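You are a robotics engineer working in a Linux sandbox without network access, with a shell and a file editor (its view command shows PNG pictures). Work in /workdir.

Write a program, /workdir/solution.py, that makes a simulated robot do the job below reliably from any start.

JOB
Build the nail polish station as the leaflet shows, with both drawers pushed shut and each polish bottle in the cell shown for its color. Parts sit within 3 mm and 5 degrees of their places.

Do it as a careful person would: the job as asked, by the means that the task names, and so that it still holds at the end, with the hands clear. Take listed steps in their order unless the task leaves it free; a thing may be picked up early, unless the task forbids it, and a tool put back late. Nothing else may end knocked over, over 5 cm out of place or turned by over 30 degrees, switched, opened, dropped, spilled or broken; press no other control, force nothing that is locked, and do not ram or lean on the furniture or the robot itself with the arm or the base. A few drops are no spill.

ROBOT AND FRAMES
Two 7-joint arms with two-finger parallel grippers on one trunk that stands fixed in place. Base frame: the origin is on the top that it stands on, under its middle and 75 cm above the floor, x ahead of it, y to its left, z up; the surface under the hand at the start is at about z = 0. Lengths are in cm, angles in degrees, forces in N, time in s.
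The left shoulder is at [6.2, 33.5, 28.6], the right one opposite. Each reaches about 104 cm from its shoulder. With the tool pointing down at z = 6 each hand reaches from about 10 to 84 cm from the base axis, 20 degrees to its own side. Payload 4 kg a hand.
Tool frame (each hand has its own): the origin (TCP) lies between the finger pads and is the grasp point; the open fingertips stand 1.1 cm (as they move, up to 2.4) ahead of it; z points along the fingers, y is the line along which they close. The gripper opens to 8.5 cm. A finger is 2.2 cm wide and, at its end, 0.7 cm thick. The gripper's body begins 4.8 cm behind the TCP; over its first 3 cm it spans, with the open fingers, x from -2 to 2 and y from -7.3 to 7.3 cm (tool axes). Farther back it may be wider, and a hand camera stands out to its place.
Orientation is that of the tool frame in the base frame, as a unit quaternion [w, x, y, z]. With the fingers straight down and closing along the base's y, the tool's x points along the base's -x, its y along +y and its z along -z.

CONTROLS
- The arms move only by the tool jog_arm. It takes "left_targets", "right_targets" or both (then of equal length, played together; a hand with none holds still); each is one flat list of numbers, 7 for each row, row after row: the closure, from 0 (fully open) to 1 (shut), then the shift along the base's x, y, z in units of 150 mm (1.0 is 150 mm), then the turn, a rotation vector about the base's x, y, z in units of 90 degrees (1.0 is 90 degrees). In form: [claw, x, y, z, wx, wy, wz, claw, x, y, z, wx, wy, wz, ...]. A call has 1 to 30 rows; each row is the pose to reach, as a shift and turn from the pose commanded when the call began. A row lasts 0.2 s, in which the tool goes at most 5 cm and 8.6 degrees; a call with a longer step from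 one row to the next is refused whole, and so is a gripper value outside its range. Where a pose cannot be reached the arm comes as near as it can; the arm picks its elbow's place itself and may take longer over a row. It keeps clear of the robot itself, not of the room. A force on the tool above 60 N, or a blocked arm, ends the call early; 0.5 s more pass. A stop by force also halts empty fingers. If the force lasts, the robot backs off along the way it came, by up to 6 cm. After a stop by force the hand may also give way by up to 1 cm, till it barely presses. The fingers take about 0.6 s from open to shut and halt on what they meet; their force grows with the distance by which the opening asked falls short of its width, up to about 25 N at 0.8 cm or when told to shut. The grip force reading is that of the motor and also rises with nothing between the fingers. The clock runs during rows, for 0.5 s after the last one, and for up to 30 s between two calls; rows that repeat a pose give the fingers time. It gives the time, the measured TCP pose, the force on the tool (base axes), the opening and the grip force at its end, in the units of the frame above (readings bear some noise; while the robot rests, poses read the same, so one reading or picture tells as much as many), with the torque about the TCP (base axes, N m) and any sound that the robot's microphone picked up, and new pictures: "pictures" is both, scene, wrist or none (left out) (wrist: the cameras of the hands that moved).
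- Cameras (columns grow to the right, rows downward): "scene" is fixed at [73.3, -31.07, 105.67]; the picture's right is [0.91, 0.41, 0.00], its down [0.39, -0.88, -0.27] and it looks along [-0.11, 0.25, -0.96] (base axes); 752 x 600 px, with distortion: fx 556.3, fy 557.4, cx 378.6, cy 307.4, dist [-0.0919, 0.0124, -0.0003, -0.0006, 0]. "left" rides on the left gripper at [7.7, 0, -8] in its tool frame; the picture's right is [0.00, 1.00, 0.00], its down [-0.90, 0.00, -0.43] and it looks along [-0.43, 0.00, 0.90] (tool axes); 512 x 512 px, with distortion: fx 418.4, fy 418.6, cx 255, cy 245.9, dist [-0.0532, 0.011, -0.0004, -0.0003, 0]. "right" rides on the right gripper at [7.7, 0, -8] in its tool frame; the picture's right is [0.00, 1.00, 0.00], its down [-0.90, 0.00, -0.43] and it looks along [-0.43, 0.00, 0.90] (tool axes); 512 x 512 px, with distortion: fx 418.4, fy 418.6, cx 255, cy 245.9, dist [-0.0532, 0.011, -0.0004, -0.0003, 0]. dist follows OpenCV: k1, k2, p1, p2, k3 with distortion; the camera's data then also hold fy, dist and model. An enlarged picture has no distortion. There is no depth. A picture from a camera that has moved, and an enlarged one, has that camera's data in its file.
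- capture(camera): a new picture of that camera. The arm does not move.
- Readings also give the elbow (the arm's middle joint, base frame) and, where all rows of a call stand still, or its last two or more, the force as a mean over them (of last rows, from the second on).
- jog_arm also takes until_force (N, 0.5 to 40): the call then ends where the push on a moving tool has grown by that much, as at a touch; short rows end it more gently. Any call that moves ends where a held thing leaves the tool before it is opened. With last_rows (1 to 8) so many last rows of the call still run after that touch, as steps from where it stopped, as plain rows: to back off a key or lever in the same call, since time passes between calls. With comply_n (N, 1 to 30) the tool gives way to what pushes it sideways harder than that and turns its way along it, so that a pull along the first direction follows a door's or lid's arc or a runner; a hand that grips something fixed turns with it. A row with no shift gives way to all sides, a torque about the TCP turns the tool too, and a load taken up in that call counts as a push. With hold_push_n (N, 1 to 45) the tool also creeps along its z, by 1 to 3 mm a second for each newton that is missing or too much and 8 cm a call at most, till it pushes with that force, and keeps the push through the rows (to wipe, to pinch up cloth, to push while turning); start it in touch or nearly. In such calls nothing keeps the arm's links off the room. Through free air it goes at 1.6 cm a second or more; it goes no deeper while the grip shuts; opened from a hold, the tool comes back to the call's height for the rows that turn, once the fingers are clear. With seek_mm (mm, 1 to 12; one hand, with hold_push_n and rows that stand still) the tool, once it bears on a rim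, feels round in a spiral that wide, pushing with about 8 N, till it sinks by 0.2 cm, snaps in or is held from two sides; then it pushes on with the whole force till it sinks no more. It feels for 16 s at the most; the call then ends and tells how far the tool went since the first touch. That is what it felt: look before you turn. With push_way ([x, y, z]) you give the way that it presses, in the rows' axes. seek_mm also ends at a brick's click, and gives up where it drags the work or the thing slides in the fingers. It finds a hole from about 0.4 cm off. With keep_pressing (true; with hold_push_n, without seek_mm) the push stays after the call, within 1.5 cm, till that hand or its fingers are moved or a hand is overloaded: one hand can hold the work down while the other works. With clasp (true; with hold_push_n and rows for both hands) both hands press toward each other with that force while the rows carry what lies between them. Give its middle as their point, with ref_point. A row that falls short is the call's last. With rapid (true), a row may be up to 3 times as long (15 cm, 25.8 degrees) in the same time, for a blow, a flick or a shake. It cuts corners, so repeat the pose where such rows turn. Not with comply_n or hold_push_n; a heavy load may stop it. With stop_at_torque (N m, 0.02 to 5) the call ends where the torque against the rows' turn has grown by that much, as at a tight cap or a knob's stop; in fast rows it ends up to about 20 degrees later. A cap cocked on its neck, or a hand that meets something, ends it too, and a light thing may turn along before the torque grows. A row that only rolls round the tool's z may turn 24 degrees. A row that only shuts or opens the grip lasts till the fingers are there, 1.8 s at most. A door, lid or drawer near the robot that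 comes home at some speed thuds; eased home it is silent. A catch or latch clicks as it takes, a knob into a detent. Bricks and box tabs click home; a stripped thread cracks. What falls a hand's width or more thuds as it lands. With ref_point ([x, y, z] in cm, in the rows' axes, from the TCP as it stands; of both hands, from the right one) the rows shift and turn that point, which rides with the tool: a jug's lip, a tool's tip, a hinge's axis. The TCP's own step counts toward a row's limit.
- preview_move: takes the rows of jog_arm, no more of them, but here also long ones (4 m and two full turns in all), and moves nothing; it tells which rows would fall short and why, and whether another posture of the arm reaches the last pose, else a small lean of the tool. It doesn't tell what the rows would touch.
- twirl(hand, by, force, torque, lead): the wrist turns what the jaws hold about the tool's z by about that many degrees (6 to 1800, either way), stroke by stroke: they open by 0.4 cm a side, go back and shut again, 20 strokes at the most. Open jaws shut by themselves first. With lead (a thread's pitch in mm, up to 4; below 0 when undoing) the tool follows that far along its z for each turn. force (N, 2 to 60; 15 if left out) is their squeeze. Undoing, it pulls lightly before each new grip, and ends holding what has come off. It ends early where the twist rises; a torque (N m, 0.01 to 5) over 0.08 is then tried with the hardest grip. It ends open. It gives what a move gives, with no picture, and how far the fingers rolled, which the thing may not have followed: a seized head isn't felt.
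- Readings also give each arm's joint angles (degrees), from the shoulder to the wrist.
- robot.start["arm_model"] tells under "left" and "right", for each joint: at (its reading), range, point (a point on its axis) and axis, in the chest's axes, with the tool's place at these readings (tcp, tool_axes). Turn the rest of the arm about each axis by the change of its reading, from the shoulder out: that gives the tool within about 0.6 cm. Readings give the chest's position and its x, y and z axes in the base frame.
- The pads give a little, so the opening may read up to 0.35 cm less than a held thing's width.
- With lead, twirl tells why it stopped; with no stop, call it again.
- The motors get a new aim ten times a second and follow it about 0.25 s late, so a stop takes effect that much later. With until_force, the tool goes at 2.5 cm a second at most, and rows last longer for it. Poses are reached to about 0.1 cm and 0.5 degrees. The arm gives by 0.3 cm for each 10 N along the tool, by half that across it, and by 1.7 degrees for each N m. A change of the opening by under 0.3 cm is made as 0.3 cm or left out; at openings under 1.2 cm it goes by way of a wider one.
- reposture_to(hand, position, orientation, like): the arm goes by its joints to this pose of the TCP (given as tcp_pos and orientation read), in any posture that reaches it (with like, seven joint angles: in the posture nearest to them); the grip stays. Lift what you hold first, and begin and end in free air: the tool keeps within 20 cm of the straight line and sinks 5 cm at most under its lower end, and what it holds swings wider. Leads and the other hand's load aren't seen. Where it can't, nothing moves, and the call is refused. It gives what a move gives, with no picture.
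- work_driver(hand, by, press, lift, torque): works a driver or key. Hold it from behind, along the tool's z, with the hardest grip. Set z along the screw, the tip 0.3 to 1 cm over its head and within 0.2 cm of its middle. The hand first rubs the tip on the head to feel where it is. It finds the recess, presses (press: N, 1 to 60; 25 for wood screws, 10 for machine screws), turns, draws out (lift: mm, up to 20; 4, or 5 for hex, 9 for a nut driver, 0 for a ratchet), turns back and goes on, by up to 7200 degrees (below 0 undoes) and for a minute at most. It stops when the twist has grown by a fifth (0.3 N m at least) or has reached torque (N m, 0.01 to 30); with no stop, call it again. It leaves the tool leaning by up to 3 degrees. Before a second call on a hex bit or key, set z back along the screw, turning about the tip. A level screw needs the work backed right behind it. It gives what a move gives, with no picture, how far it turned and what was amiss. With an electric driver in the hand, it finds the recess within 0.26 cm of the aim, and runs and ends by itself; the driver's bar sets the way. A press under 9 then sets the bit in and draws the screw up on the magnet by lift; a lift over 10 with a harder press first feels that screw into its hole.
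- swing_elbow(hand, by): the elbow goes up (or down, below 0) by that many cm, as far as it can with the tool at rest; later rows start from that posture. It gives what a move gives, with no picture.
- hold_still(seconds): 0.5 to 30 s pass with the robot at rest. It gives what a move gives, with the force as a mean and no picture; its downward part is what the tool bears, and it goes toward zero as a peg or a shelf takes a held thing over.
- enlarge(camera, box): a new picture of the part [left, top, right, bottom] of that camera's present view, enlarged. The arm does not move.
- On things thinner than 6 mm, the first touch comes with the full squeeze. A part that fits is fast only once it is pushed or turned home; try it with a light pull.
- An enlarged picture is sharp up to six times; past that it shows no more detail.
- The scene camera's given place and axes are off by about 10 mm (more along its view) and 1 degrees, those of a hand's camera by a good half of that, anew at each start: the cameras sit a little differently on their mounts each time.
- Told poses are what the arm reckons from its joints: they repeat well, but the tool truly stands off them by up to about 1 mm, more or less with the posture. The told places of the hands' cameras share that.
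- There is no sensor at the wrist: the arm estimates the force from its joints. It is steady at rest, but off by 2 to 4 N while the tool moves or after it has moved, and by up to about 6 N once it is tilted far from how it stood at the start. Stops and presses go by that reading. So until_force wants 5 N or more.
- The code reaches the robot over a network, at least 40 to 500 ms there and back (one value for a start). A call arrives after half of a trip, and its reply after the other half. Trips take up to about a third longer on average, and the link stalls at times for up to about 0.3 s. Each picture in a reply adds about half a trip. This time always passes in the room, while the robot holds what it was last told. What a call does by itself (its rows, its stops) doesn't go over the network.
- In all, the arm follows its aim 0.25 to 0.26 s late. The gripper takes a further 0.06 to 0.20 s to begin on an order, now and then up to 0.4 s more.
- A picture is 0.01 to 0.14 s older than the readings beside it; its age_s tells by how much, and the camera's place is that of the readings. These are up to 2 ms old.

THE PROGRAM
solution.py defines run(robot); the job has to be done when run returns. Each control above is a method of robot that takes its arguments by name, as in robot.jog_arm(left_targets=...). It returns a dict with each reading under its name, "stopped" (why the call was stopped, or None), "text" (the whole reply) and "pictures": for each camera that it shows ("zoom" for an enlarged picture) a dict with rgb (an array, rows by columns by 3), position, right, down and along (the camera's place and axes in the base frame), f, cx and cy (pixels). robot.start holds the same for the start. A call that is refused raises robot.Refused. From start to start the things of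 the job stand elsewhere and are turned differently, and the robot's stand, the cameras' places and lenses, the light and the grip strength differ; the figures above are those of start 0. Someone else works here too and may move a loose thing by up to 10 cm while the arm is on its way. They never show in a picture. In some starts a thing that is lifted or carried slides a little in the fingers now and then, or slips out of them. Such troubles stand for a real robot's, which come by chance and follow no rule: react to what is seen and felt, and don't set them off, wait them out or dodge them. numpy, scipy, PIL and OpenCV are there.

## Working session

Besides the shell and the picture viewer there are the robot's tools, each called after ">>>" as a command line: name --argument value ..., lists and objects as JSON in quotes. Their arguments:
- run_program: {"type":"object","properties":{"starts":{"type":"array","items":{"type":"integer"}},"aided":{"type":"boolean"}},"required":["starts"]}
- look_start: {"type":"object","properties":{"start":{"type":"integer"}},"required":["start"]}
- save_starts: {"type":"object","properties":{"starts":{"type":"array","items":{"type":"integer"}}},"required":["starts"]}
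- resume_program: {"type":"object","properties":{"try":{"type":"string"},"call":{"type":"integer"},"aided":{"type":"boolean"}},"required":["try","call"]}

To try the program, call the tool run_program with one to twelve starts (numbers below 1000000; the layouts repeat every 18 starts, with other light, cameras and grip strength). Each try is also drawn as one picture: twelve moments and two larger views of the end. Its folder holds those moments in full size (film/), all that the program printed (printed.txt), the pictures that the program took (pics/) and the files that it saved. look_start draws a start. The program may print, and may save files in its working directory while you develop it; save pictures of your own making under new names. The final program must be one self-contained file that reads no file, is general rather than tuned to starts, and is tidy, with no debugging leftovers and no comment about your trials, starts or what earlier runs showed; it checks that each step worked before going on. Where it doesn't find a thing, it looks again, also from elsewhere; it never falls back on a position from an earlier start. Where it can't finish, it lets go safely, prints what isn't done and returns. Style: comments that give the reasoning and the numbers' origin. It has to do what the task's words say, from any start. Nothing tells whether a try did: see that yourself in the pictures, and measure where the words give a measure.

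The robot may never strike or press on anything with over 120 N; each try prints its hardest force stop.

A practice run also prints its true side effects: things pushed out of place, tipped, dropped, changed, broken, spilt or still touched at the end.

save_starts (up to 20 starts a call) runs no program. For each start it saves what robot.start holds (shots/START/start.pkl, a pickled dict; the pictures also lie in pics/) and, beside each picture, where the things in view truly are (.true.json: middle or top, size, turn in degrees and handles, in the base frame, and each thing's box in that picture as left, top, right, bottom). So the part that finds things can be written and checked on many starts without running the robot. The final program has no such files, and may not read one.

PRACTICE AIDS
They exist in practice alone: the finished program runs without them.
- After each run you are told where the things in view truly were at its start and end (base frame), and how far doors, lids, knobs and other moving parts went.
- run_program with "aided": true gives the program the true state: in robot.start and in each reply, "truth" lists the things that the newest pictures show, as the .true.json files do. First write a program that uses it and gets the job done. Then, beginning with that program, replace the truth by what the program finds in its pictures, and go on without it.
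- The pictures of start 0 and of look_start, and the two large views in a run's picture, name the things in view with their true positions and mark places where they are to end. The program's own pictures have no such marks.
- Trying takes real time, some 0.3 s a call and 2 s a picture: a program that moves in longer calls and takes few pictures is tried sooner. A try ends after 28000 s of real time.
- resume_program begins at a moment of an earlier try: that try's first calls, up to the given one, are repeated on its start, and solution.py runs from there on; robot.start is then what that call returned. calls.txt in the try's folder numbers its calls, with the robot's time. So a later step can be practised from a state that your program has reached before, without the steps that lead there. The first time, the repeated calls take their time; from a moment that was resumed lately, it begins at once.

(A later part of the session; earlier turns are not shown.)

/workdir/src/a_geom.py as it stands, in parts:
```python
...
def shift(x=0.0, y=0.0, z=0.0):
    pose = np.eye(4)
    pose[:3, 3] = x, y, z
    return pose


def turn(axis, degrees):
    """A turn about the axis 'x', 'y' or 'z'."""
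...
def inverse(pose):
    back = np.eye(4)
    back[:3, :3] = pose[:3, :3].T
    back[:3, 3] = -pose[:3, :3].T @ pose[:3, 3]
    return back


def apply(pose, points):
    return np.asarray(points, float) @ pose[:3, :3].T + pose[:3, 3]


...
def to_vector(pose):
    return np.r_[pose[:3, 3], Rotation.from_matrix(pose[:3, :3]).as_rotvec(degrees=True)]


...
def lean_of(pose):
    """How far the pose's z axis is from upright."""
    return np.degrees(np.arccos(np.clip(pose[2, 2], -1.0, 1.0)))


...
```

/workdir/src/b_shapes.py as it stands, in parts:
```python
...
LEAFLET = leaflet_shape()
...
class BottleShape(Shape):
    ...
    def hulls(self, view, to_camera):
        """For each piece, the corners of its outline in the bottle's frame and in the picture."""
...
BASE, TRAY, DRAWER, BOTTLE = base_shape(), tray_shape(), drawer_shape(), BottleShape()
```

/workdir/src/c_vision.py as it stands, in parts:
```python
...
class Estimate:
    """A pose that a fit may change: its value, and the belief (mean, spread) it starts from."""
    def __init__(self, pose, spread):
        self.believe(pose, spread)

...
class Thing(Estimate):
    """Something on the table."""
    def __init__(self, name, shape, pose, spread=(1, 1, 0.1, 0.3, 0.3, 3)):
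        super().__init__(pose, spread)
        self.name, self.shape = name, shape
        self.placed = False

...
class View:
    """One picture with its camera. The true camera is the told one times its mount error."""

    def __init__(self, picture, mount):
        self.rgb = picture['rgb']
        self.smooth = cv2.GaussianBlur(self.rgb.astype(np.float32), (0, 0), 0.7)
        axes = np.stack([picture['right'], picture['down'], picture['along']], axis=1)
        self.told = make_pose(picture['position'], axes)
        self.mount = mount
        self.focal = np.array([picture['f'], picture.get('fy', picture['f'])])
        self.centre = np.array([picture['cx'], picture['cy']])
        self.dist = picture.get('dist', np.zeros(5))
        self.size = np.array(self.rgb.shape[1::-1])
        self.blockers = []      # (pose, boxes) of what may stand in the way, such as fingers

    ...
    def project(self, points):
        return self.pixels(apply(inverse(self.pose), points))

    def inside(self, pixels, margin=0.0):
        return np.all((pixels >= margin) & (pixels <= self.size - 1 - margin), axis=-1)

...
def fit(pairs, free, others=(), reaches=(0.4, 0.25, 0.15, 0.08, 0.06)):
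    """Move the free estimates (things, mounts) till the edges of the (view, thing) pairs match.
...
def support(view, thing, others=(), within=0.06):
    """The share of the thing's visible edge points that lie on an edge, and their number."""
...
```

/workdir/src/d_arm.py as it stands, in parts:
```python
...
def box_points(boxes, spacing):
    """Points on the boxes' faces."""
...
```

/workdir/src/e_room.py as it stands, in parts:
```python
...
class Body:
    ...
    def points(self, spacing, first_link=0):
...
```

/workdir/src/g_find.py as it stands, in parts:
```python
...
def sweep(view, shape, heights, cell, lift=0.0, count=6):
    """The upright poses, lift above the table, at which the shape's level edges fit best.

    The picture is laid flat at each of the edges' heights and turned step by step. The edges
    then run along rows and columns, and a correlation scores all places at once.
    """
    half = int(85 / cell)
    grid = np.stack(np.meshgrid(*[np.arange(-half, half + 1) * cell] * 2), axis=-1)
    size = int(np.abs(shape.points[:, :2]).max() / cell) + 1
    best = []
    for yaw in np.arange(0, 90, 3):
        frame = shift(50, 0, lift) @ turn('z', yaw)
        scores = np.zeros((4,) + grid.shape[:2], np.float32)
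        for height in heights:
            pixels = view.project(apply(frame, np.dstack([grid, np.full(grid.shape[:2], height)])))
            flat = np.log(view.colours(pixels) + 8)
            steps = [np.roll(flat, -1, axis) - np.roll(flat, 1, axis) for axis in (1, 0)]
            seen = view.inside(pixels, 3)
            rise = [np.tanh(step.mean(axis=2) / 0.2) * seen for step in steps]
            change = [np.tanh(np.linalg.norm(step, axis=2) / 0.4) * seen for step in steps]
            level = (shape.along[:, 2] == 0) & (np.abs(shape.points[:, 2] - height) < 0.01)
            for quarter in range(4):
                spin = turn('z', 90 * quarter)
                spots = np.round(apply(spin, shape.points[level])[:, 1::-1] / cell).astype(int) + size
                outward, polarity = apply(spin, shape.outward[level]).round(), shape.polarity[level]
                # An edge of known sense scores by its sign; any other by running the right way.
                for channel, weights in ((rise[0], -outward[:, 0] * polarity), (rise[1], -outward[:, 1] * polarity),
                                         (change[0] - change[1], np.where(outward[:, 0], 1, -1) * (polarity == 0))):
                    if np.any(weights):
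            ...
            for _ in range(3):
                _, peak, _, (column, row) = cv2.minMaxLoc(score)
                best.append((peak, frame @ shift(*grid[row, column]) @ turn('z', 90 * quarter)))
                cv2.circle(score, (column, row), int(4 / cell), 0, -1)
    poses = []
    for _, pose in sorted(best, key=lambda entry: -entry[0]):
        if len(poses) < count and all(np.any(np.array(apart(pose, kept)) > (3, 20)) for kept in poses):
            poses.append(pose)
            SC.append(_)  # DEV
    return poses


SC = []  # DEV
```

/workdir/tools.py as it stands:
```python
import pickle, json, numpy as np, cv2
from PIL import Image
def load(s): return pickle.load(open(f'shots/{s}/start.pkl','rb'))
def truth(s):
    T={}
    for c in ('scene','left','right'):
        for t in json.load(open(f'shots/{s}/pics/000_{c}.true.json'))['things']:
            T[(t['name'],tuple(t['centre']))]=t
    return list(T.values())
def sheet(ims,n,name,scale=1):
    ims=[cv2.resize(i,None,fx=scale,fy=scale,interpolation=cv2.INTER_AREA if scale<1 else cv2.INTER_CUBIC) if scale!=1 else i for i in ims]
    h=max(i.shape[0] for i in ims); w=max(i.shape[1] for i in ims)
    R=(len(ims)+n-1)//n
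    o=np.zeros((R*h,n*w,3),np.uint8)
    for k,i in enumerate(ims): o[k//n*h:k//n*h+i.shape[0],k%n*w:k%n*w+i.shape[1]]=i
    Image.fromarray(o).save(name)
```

View /workdir/v/a.png

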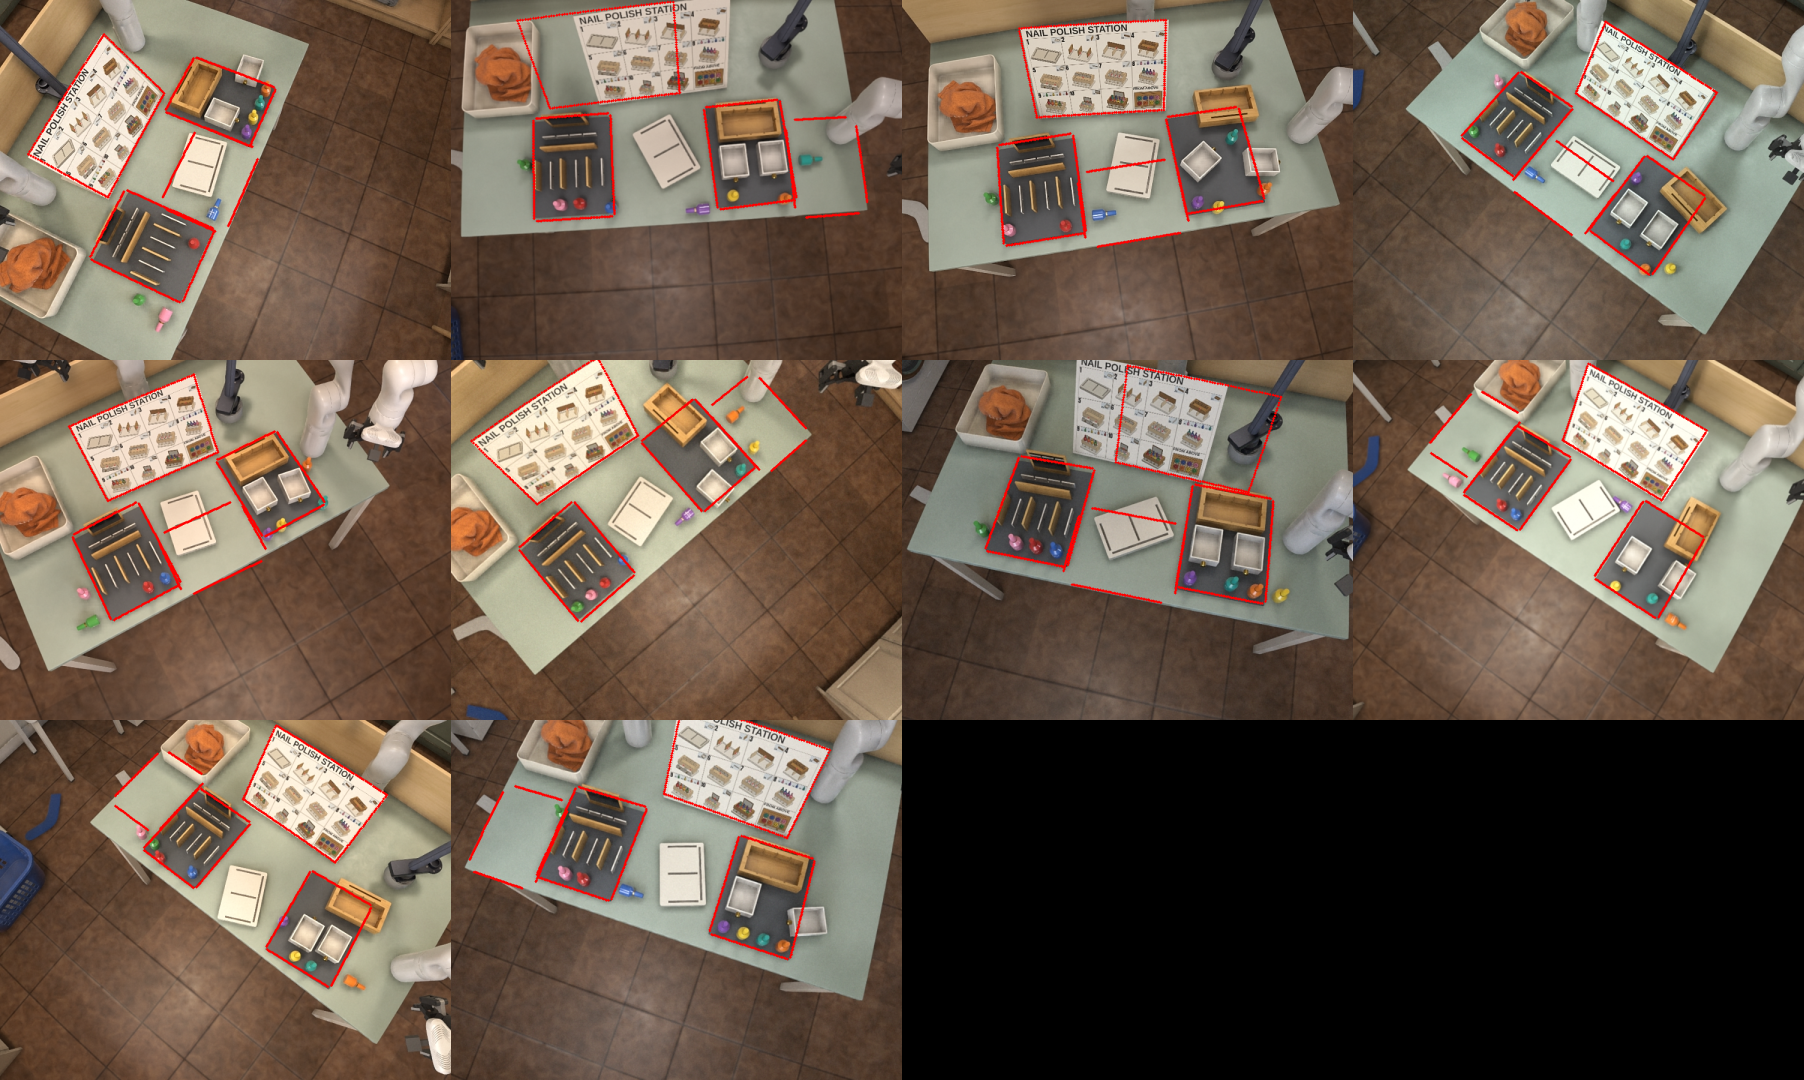

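```bash
cd /workdir; python - <<'EOF'
p='src/g_find.py'; s=open(p).read()
s=s.replace("level = (shape.along[:, 2] == 0) & (np.abs(shape.points[:, 2] - height) < 0.01)","level = (np.abs(shape.along[:, 2]) < 0.9) & (np.abs(shape.points[:, 2] - height) < cell)")
s=s.replace("half = int(85 / cell)","half = int(65 / cell)").replace("shift(50, 0, lift)","shift(47, 0, lift)")
s=s.replace("            SC.append(_)  # DEV\n","").replace("SC = []  # DEV\n","")
s+='''def colour_cast(view):
    """Gains that make white things white. The table, a pale green, is the greenest large area."""
    logs = np.log(view.smooth + 4)
    green = logs[..., 1] - (logs[..., 0] + logs[..., 2]) / 2
    table = np.median(view.smooth[green > np.percentile(green, 85)], axis=0)
    return table[1] / table * (0.98, 1.0, 0.93)


# Hue, its spread, and the least saturation, measured on the bottles after colour_cast.
COLOURS = {'red': (358, 9, 0.4), 'orange': (22, 5, 0.5), 'yellow': (50, 8, 0.4), 'green': (119, 22, 0.27),
           'teal': (180, 15, 0.33), 'blue': (221, 14, 0.36), 'purple': (266, 17, 0.27), 'pink': (330, 13, 0.18)}


def likeness(view, colour):
    """For each pixel, from 0 to 1, how much it has the colour."""
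    hue, saturation, value = cv2.split(cv2.cvtColor(np.float32(view.smooth * view.cast), cv2.COLOR_RGB2HSV))
    middle, spread, least = COLOURS[colour]
    off = ((hue - middle + 180) % 360 - 180) / spread
    return np.exp(-0.5 * off ** 4) * np.clip((saturation - least) / 0.1 + 0.5, 0, 1) * np.clip(value / 15 - 2, 0, 1)


def cover(view, things):
    """A mask of the pixels that lie within the outlines of the things' boxes."""
    mask = np.zeros(view.rgb.shape[:2], np.uint8)
    for thing in things:
        corners = apply(thing.pose, box_points(thing.shape.boxes, 100))
        if np.all(apply(inverse(view.pose), corners)[:, 2] > 1):
            cv2.fillConvexPoly(mask, cv2.convexHull(view.project(corners).astype(np.int32)), 1)
    return mask > 0


BOTTLE_RADIUS = 1.7


def lying(x, y, floor, heading):
    """The pose of a bottle that lies with its flask at (x, y), the cap toward heading."""
    return shift(x, y, floor + BOTTLE_RADIUS) @ turn('z', heading) @ turn('y', 90) @ shift(0, 0, -2)


def spot_bottle(view, colour, floor_at, allowed):
    """How well (1 at best) and in which pose a bottle's outline matches a patch of the colour."""
    like = np.float32(likeness(view, colour) * allowed)
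    per_cm = view.focal[0] / (view.pose[2, 3] / max(-view.pose[2, 2], 0.5))
    peaks = cv2.blur(like, (int(2.5 * per_cm),) * 2) - cv2.blur(like, (int(9 * per_cm),) * 2)
    border, best = int(12 * per_cm), (0.0, None)
    like = cv2.copyMakeBorder(like, *[border] * 4, cv2.BORDER_CONSTANT)
    for _ in range(4):
        _, peak, _, pixel = cv2.minMaxLoc(peaks)
        cv2.circle(peaks, pixel, int(4 * per_cm), 0, -1)
        if peak < 0.15:
            break
        x, y, _ = view.on_plane(pixel, 2.5)
        floor = floor_at(x, y)
        window = like[pixel[1]:pixel[1] + 2 * border, pixel[0]:pixel[0] + 2 * border]
        for pose in [shift(x, y, floor)] + [lying(x, y, floor, heading) for heading in range(0, 360, 15)]:
            inside, edge = np.zeros(window.shape, np.uint8), int(2.5 * per_cm)
            for _, pixels in BOTTLE.hulls(view, inverse(view.pose) @ pose):
                cv2.fillConvexPoly(inside, np.int32(16 * (pixels - pixel + border)), 1, shift=4)
            inside = inside[edge:-edge, edge:-edge]
            near = cv2.dilate(inside, np.ones((2 * int(1.5 * per_cm) + 1,) * 2, np.uint8))
            # The colour inside the outline counts for it, the colour close around it against.
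            match = cv2.matchTemplate(window, np.float32(2 * inside) - near, cv2.TM_CCORR) / max(inside.sum(), 1)
            _, score, _, spot = cv2.minMaxLoc(match)
            if score > best[0]:
                moved = view.on_plane(np.add(pixel, spot) - edge, 2.5) - (x, y, 2.5)
                best = score, shift(*moved) @ pose
    return best


'''
open(p,'w').write(s)
p='src/c_vision.py'; s=open(p).read()
s=s.replace('''    def inside(self''','''    def on_plane(self, pixel, height):
        """The point at that height which shows at the pixel."""
        ray = np.r_[(pixel - self.centre) / self.focal, 1.0]
        for _ in range(5):      # undoes the lens's distortion
            ray[:2] += (pixel - self.pixels(ray)) / self.focal
        ray = self.pose[:3, :3] @ ray
        return self.pose[:3, 3] + ray * (height - self.pose[2, 3]) / min(ray[2], -0.05)

    def inside(self''')
s=s.replace("def __init__(self, picture, mount):","def __init__(self, picture, mount, cast=1.0):").replace("        self.mount = mount\n        self.focal","        self.mount, self.cast = mount, cast\n        self.focal")
open(p,'w').write(s)
EOF
cat > t10.py <<'EOF'
from dev import *
import time
SM=pickle.load(open('scene_mounts.pkl','rb'))
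def tp(t): return shift(t['centre'][0],t['centre'][1],t['foot_top_z'][0])@turn('z',t['yaw'])
ims=[]
for s in SM:
    L=pickle.load(open(f'runs/006_start{s}/log.pkl','rb')); v=View(L[0]['pic'],Estimate(SM[s][0],[1]*6)); rack=SM[s][1]; v.cast=colour_cast(v)
    out=[]; t0=time.time(); im=v.rgb.copy()
    lf=Thing('leaf',LEAFLET,sweep(v,LEAFLET,range(1,26,4),1.)[0],(2,2,.3,3,.3,3)); fit([(v,lf)],[lf],reaches=(1.5,1,.6,.4))
    out.append(str(to_vector(inverse(rack)@lf.pose).round(1))+'%.2f'%support(v,lf,within=.3)[0])
    for q in v.project(apply(lf.pose,LEAFLET.points)): cv2.circle(im,(int(q[0]),int(q[1])),2,(255,0,0),-1)
    t1=time.time()
    al=~cover(v,[lf])
    for c in COLOURS:
        sc,p=spot_bottle(v,c,lambda x,y:.6,al)
        out.append('%s %.2f%s'%(c[:3],sc,'L' if p is not None and lean_of(p)>45 else ''))
        if p is None: continue
        for _,px in BOTTLE.hulls(v,inverse(v.pose)@p): cv2.polylines(im,[np.int32(px*16)],True,(255,255,255),1,cv2.LINE_AA,4)
    print(s,' '.join(out),round(t1-t0),round(time.time()-t1,1)); ims.append(im)
sheet(ims[:9],3,'v/a.png',.9)
EOF
python t10.py
```

```text
0 [28.5 20.9  0.2 -0.7  0.1  1.4]0.91 red 0.83 ora 0.59 yel 0.79 gre 0.76 tea 0.83 blu 0.74L pur 0.89 pin 0.55L 2 0.7
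1 [30.2 21.2  0.1 -0.4 -0.1  4.5]1.00 red 0.86 ora 0.76 yel 0.85 gre 0.65 tea 0.72L blu 0.80 pur 0.74 pin 0.84 2 0.7
4 [22.7 22.3  0.3 -1.6  0.1 -5.7]0.96 red 0.79 ora 0.65 yel 0.75 gre 0.70 tea 0.87 blu 0.83L pur 0.91 pin 0.50 2 0.7
5 [30.2 21.9  0.1 -0.6 -0.2  0.9]0.97 red 0.80 ora 0.60 yel 0.74 gre 0.80 tea 0.90 blu 0.84L pur 0.91 pin 0.63 2 0.7
6 [25.4 21.3  0.2 -1.7 -0.1 -2.5]0.97 red 0.81 ora 0.65 yel 0.75 gre 0.75L tea 0.79 blu 0.90 pur 0.79 pin 0.71 2 0.7
10 [23.  21.3  0.2 -0.5  0.  -5.9]0.95 red 0.77 ora 0.41L yel 0.61 gre 0.84 tea 0.90 blu 0.86 pur 0.69L pin 0.72 2 0.7
11 [25.  19.8  0.8 -4.3  0.3 -3.7]0.88 red 0.82 ora 0.75 yel 0.76 gre 0.74 tea 0.88 blu 0.93 pur 0.92 pin 0.78 2 0.7
13 [27.6 20.3  0.2 -1.2  0.1  0.3]0.93 red 0.76 ora 0.00 yel 0.41 gre 0.79L tea 0.92 blu 0.91 pur 0.61L pin 0.21 2 0.8
15 [26.  22.8  0.4 -2.6  0.1  1. ]0.91 red 0.78 ora 0.43L yel 0.85 gre 0.77 tea 0.87 blu 0.92 pur 0.84 pin 0.58 2 0.7
17 [37.2 22.   0.4 -2.5  0.  -1.5]0.95 red 0.86 ora 0.83 yel 0.89 gre 0.77 tea 0.87 blu 0.76L pur 0.91 pin 0.80 2 0.8
```

View /workdir/v/a.png

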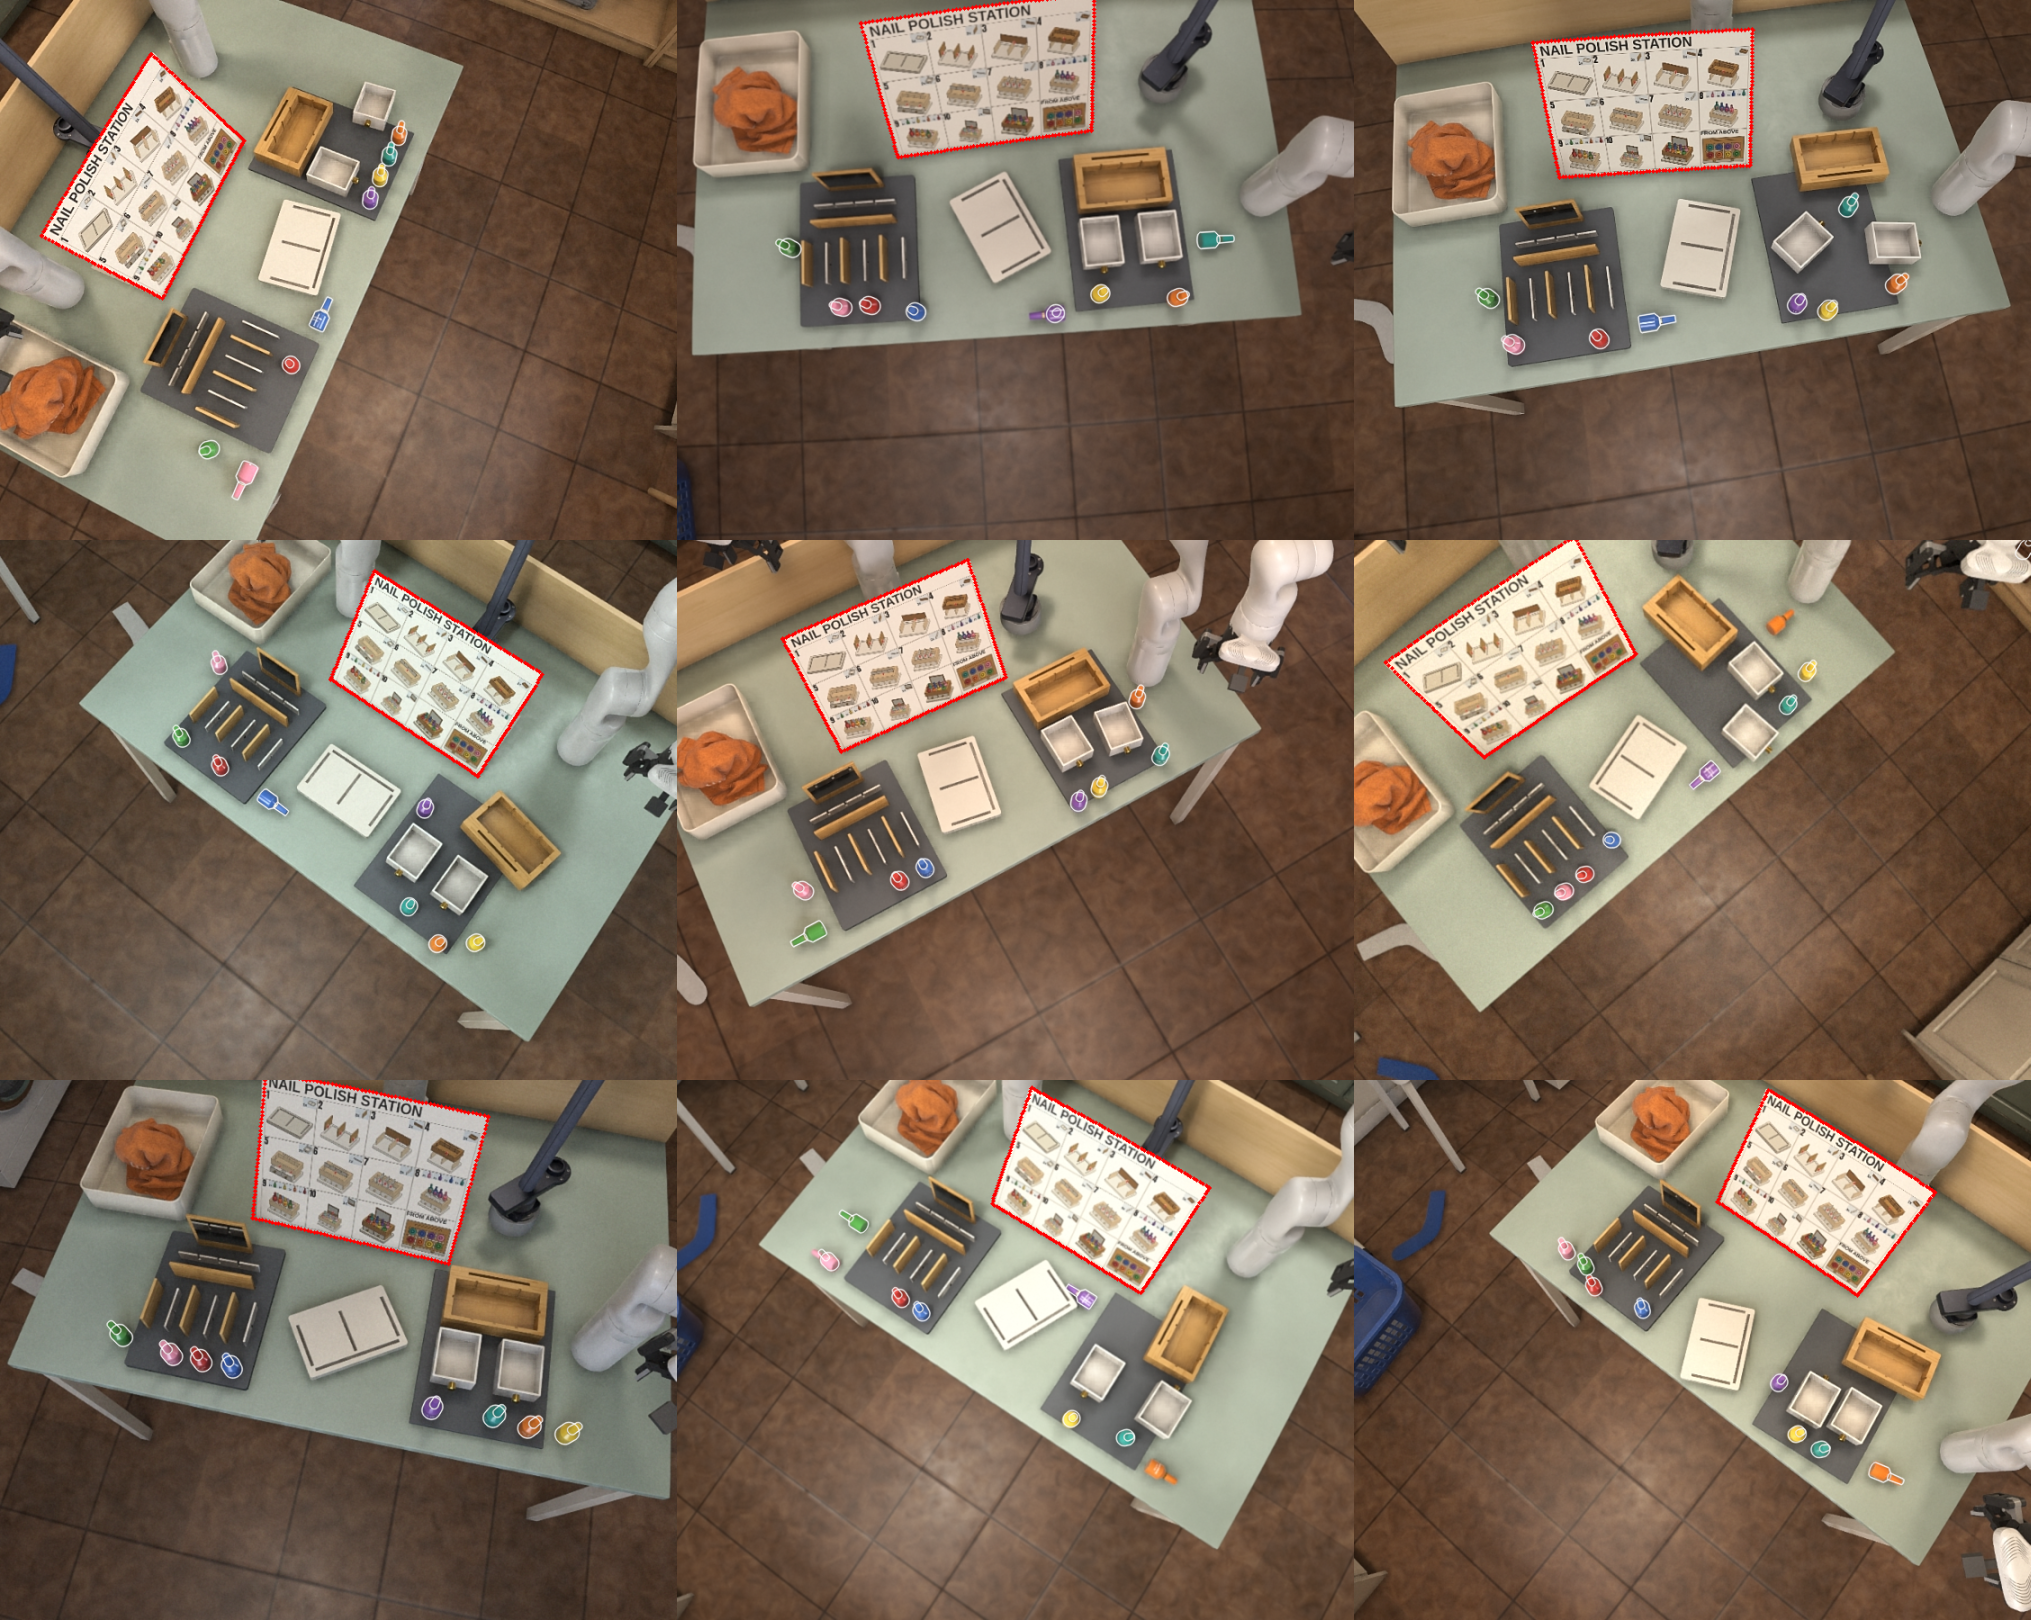

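```bash
cd /workdir; cat > t11.py <<'EOF'
from dev import *
SM=pickle.load(open('scene_mounts.pkl','rb'))
def tp(t): return shift(t['centre'][0],t['centre'][1],t['foot_top_z'][0])@turn('z',t['yaw'])
for s in SM:
    L=pickle.load(open(f'runs/006_start{s}/log.pkl','rb')); v=View(L[0]['pic'],Estimate(SM[s][0],[1]*6)); rack=SM[s][1]; v.cast=colour_cast(v)
    H=cv2.cvtColor(np.float32(v.smooth*v.cast),cv2.COLOR_RGB2HSV); out=[]
    def st(p,r=4):
        x,y=np.int32(p); w=H[y-r:y+r+1,x-r:x+r+1].reshape(-1,3); h=(w[:,0]+20)%360-20
        return '%d/%.2f/%d'%(np.median(h),np.median(w[:,1]),np.median(w[:,2]))
    B=sorted(st(v.project(np.array(t['centre'])-[0,0,(1 if t['tilt']<20 else 0)])) for t in truth(s) if t['name']=='polish bottle')
    for c in('pink','purple'):
        sc,p=spot_bottle(v,c,lambda x,y:.6,1); B.append(st(v.project(apply(p,(0,0,2.5)))))
    t=[t for t in truth(s) if t['name']=='bamboo tray'][0]; b=[t for t in truth(s) if t['name']=='station base'][0]
    print(s,v.cast.round(2),B,'tray',st(v.project(apply(tp(t),(8,4.4,4))),1),st(v.project(apply(tp(t),(0,0,2)))),'towel',st(v.project(apply(rack,(-20,31,6))),10),'base',st(v.project(apply(tp(b),(4,0,2)))))
EOF
python t11.py
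```

```text
0 [0.92 1.   1.14] ['0/0.62/192', '120/0.46/156', '24/0.73/193', '48/0.68/199', '324/0.31/233', '266/0.48/171'] tray 35/0.51/181 33/0.56/168 towel 23/0.65/185 base 217/0.03/238
1 [0.97 1.   1.07] ['1/0.71/154', '112/0.49/111', '23/0.80/183', '46/0.73/201', '335/0.40/181', '269/0.41/181'] tray 31/0.50/194 30/0.52/164 towel 21/0.68/176 base 13/0.07/201
4 [0.93 1.   1.16] ['0/0.65/164', '122/0.44/135', '24/0.73/189', '50/0.68/192', '324/0.35/191', '264/0.53/165'] tray 33/0.42/188 32/0.45/174 towel 22/0.63/174 base 229/0.07/217
5 [1.   1.   1.11] ['0/0.63/180', '122/0.45/166', '26/0.74/222', '50/0.69/217', '323/0.31/220', '264/0.49/185'] tray 34/0.42/206 32/0.50/158 towel 22/0.63/182 base 222/0.06/247
6 [0.91 1.   1.12] ['0/0.68/177', '115/0.46/148', '24/0.74/197', '48/0.70/210', '330/0.34/213', '267/0.50/163'] tray 34/0.52/195 32/0.53/183 towel 22/0.66/193 base 25/0.03/229
10 [0.9  1.   1.16] ['1/0.67/183', '117/0.49/151', '28/0.74/223', '52/0.68/214', '331/0.34/200', '259/0.34/234'] tray 37/0.42/220 35/0.47/208 towel 24/0.64/198 base 193/0.04/233
11 [1.01 1.   1.07] ['-2/0.63/149', '119/0.44/119', '23/0.76/177', '46/0.70/185', '328/0.38/180', '265/0.51/155'] tray 31/0.52/164 29/0.52/154 towel 20/0.66/155 base 3/0.06/194
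13 [0.92 1.   1.15] ['0/0.65/186', '122/0.48/176', '27/0.66/205', '58/0.56/231', '294/0.22/238', '253/0.36/257'] tray 37/0.33/225 35/0.44/188 towel 24/0.62/190 base 212/0.16/277
15 [0.92 1.   1.15] ['0/0.63/190', '120/0.44/156', '26/0.74/223', '52/0.65/227', '327/0.33/217', '265/0.51/192'] tray 34/0.47/218 33/0.50/193 towel 23/0.65/197 base 189/0.05/248
17 [1.01 1.   1.04] ['0/0.65/184', '119/0.42/157', '24/0.79/200', '47/0.71/216', '335/0.38/210', '271/0.50/165'] tray 33/0.53/178 30/0.52/173 towel 21/0.67/184 base 23/0.07/236
```

```bash
cd /workdir; python - <<'EOF'
p='src/g_find.py'; s=open(p).read()
a=s.index("# Hue, its spread"); b=s.index("def cover(")
s=s[:a]+'''# Range of hue and least saturation, measured on the bottles in dim and in overexposed pictures.
# Bamboo has orange's hue or nearly, but is paler.
COLOURS = {'red': (348, 370, 0.42), 'orange': (13, 31, 0.59), 'yellow': (41, 68, 0.42), 'green': (85, 150, 0.27),
           'teal': (160, 200, 0.33), 'blue': (205, 238, 0.36), 'purple': (243, 284, 0.24), 'pink': (287, 346, 0.16)}


def coloured(view, colour):
    """A mask of the pixels that have the colour."""
    hue, saturation, value = cv2.split(cv2.cvtColor(np.float32(view.smooth * view.cast), cv2.COLOR_RGB2HSV))
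    low, high, least = COLOURS[colour]
    return ((hue - low) % 360 < high - low) & (saturation > least) & (value > 40)


'''+s[b:]
a=s.index("def spot_bottle(")
s=s[:a]+'''def spot_bottle(view, colour, floor_at, allowed):
    """In which pose a bottle's outline overlaps a patch of the colour best, and how well (1 at most)."""
    per_cm = view.focal[0] * max(-view.pose[2, 2], 0.5) / (view.pose[2, 3] - 2.5)
    scale = min(1.0, 9 / per_cm)    # 9 pixels to the cm are enough
    per_cm *= scale
    patches = cv2.resize(np.float32(coloured(view, colour) & allowed), None, fx=scale, fy=scale,
                         interpolation=cv2.INTER_AREA)
    # Closing fills the holes that lettering and highlights leave.
    patches = cv2.morphologyEx(patches, cv2.MORPH_CLOSE, np.ones((2 * int(0.4 * per_cm) + 1,) * 2))
    peaks = cv2.blur(patches, (int(2.5 * per_cm),) * 2) - cv2.blur(patches, (int(9 * per_cm),) * 2)
    border, play, best = int(9 * per_cm), int(2.5 * per_cm), (0.0, None)
    patches = cv2.copyMakeBorder(patches, *[border] * 4, cv2.BORDER_CONSTANT)
    for _ in range(4):
        _, peak, _, (column, row) = cv2.minMaxLoc(peaks)
        if peak < 0.15:
            break
        cv2.circle(peaks, (column, row), int(4 * per_cm), 0, -1)
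        pixel = (np.array([column, row]) + 0.5) / scale - 0.5
        x, y, _ = view.on_plane(pixel, 2.5)
        floor, window = floor_at(x, y), patches[row:row + 2 * border, column:column + 2 * border]
        for pose in [shift(x, y, floor)] + [lying(x, y, floor, heading) for heading in range(0, 360, 15)]:
            inside = np.zeros((2 * (border - play),) * 2, np.float32)
            for _, pixels in BOTTLE.hulls(view, inverse(view.pose) @ pose):
                cv2.fillConvexPoly(inside, np.int32(16 * ((pixels - pixel) * scale + border - play)), 1, shift=4)
            _, shared, _, spot = cv2.minMaxLoc(cv2.matchTemplate(window, inside, cv2.TM_CCORR))
            overlap = shared / (inside.sum() + window.sum() - shared)
            if overlap > best[0]:
                moved = view.on_plane(pixel + np.subtract(spot, play) / scale, 2.5) - (x, y, 2.5)
                best = overlap, shift(*moved) @ pose
    return best


'''
open(p,'w').write(s)
EOF
sed -i 's/sheet(ims\[:9\].*/sheet([ims[1],ims[5],ims[7]],3,"v\/a.png",.9)/; s/out.append(str(to_vector.*//' t10.py; python t10.py
```

```text
0 red 0.83 ora 0.60 yel 0.77 gre 0.76 tea 0.86 blu 0.82L pur 0.93 pin 0.81L 2 0.4
1 red 0.85 ora 0.67 yel 0.90 gre 0.71 tea 0.77L blu 0.80 pur 0.85L pin 0.85 2 0.5
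4 red 0.78 ora 0.64 yel 0.74 gre 0.77 tea 0.93 blu 0.89L pur 0.92 pin 0.92 3 0.4
5 red 0.83 ora 0.64 yel 0.70 gre 0.87 tea 0.91 blu 0.86L pur 0.94 pin 0.80 2 0.4
6 red 0.81 ora 0.61 yel 0.68 gre 0.80L tea 0.80 blu 0.91 pur 0.85 pin 0.84 3 0.4
10 red 0.78 ora 0.61L yel 0.61 gre 0.87 tea 0.92 blu 0.87 pur 0.82L pin 0.86 2 0.5
11 red 0.87 ora 0.64 yel 0.81 gre 0.80 tea 0.92 blu 0.95 pur 0.94 pin 0.78 2 0.4
13 red 0.76 ora 0.20L yel 0.66 gre 0.83L tea 0.95 blu 0.92 pur 0.79L pin 0.76L 2 0.5
15 red 0.78 ora 0.64L yel 0.88 gre 0.82 tea 0.89 blu 0.93 pur 0.87 pin 0.75 3 0.5
17 red 0.88 ora 0.74 yel 0.90 gre 0.82 tea 0.88 blu 0.84L pur 0.95 pin 0.85 3 0.4
```

```bash
cd /workdir; python - <<'EOF'
p='src/g_find.py'; s=open(p).read()
s=s.replace('''    hue, saturation, value = cv2.split(cv2.cvtColor(np.float32(view.smooth * view.cast), cv2.COLOR_RGB2HSV))
''','''    # The cameras flatten what is nearly too bright, which would turn orange yellow and pink purple.
    bright = view.smooth + 1.2 * np.maximum(view.smooth - 220, 0)
    hue, saturation, value = cv2.split(cv2.cvtColor(np.float32(bright * view.cast), cv2.COLOR_RGB2HSV))
''').replace("(13, 31, 0.59)","(13, 30, 0.57)")
open(p,'w').write(s)
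EOF
python t10.py | cut -c1-100; python - <<'EOF'
from dev import *
ims=[]
for s,(x,y) in((13,(535,435)),(11,(590,385)),(0,(443,147)),(6,(512,172))):
    L=pickle.load(open(f'runs/006_start{s}/log.pkl','rb')); v=View(L[0]['pic'],None); v.cast=colour_cast(v)
    m=np.dstack([coloured(v,c) for c in('orange','yellow','red')]).astype(np.uint8)*255
    ims+=[cv2.resize(a[y-50:y+50,x-70:x+50],None,fx=3,fy=3,interpolation=0) for a in (v.rgb,m)]
sheet(ims,4,'v/a.png')
EOF
```

```text
0 red 0.83 ora 0.63 yel 0.77 gre 0.76 tea 0.86 blu 0.82L pur 0.93 pin 0.81L 2 0.5
1 red 0.85 ora 0.69 yel 0.90 gre 0.71 tea 0.77L blu 0.80 pur 0.85L pin 0.85 2 0.5
4 red 0.78 ora 0.68 yel 0.74 gre 0.77 tea 0.93 blu 0.89L pur 0.92 pin 0.92 2 0.3
5 red 0.83 ora 0.66 yel 0.70 gre 0.87 tea 0.91 blu 0.86L pur 0.94 pin 0.80 2 0.4
6 red 0.81 ora 0.65 yel 0.68 gre 0.80L tea 0.80 blu 0.91 pur 0.85 pin 0.84 2 0.4
10 red 0.78 ora 0.63L yel 0.63 gre 0.87 tea 0.92 blu 0.87 pur 0.82L pin 0.86 2 0.5
11 red 0.87 ora 0.74 yel 0.81 gre 0.80 tea 0.92 blu 0.95 pur 0.94 pin 0.78 2 0.4
13 red 0.76 ora 0.49L yel 0.68 gre 0.83L tea 0.95 blu 0.92 pur 0.81L pin 0.77L 2 0.5
15 red 0.78 ora 0.65L yel 0.88 gre 0.82 tea 0.89 blu 0.93 pur 0.87 pin 0.76 2 0.5
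17 red 0.88 ora 0.76 yel 0.90 gre 0.82 tea 0.88 blu 0.84L pur 0.95 pin 0.85 2 0.4
```

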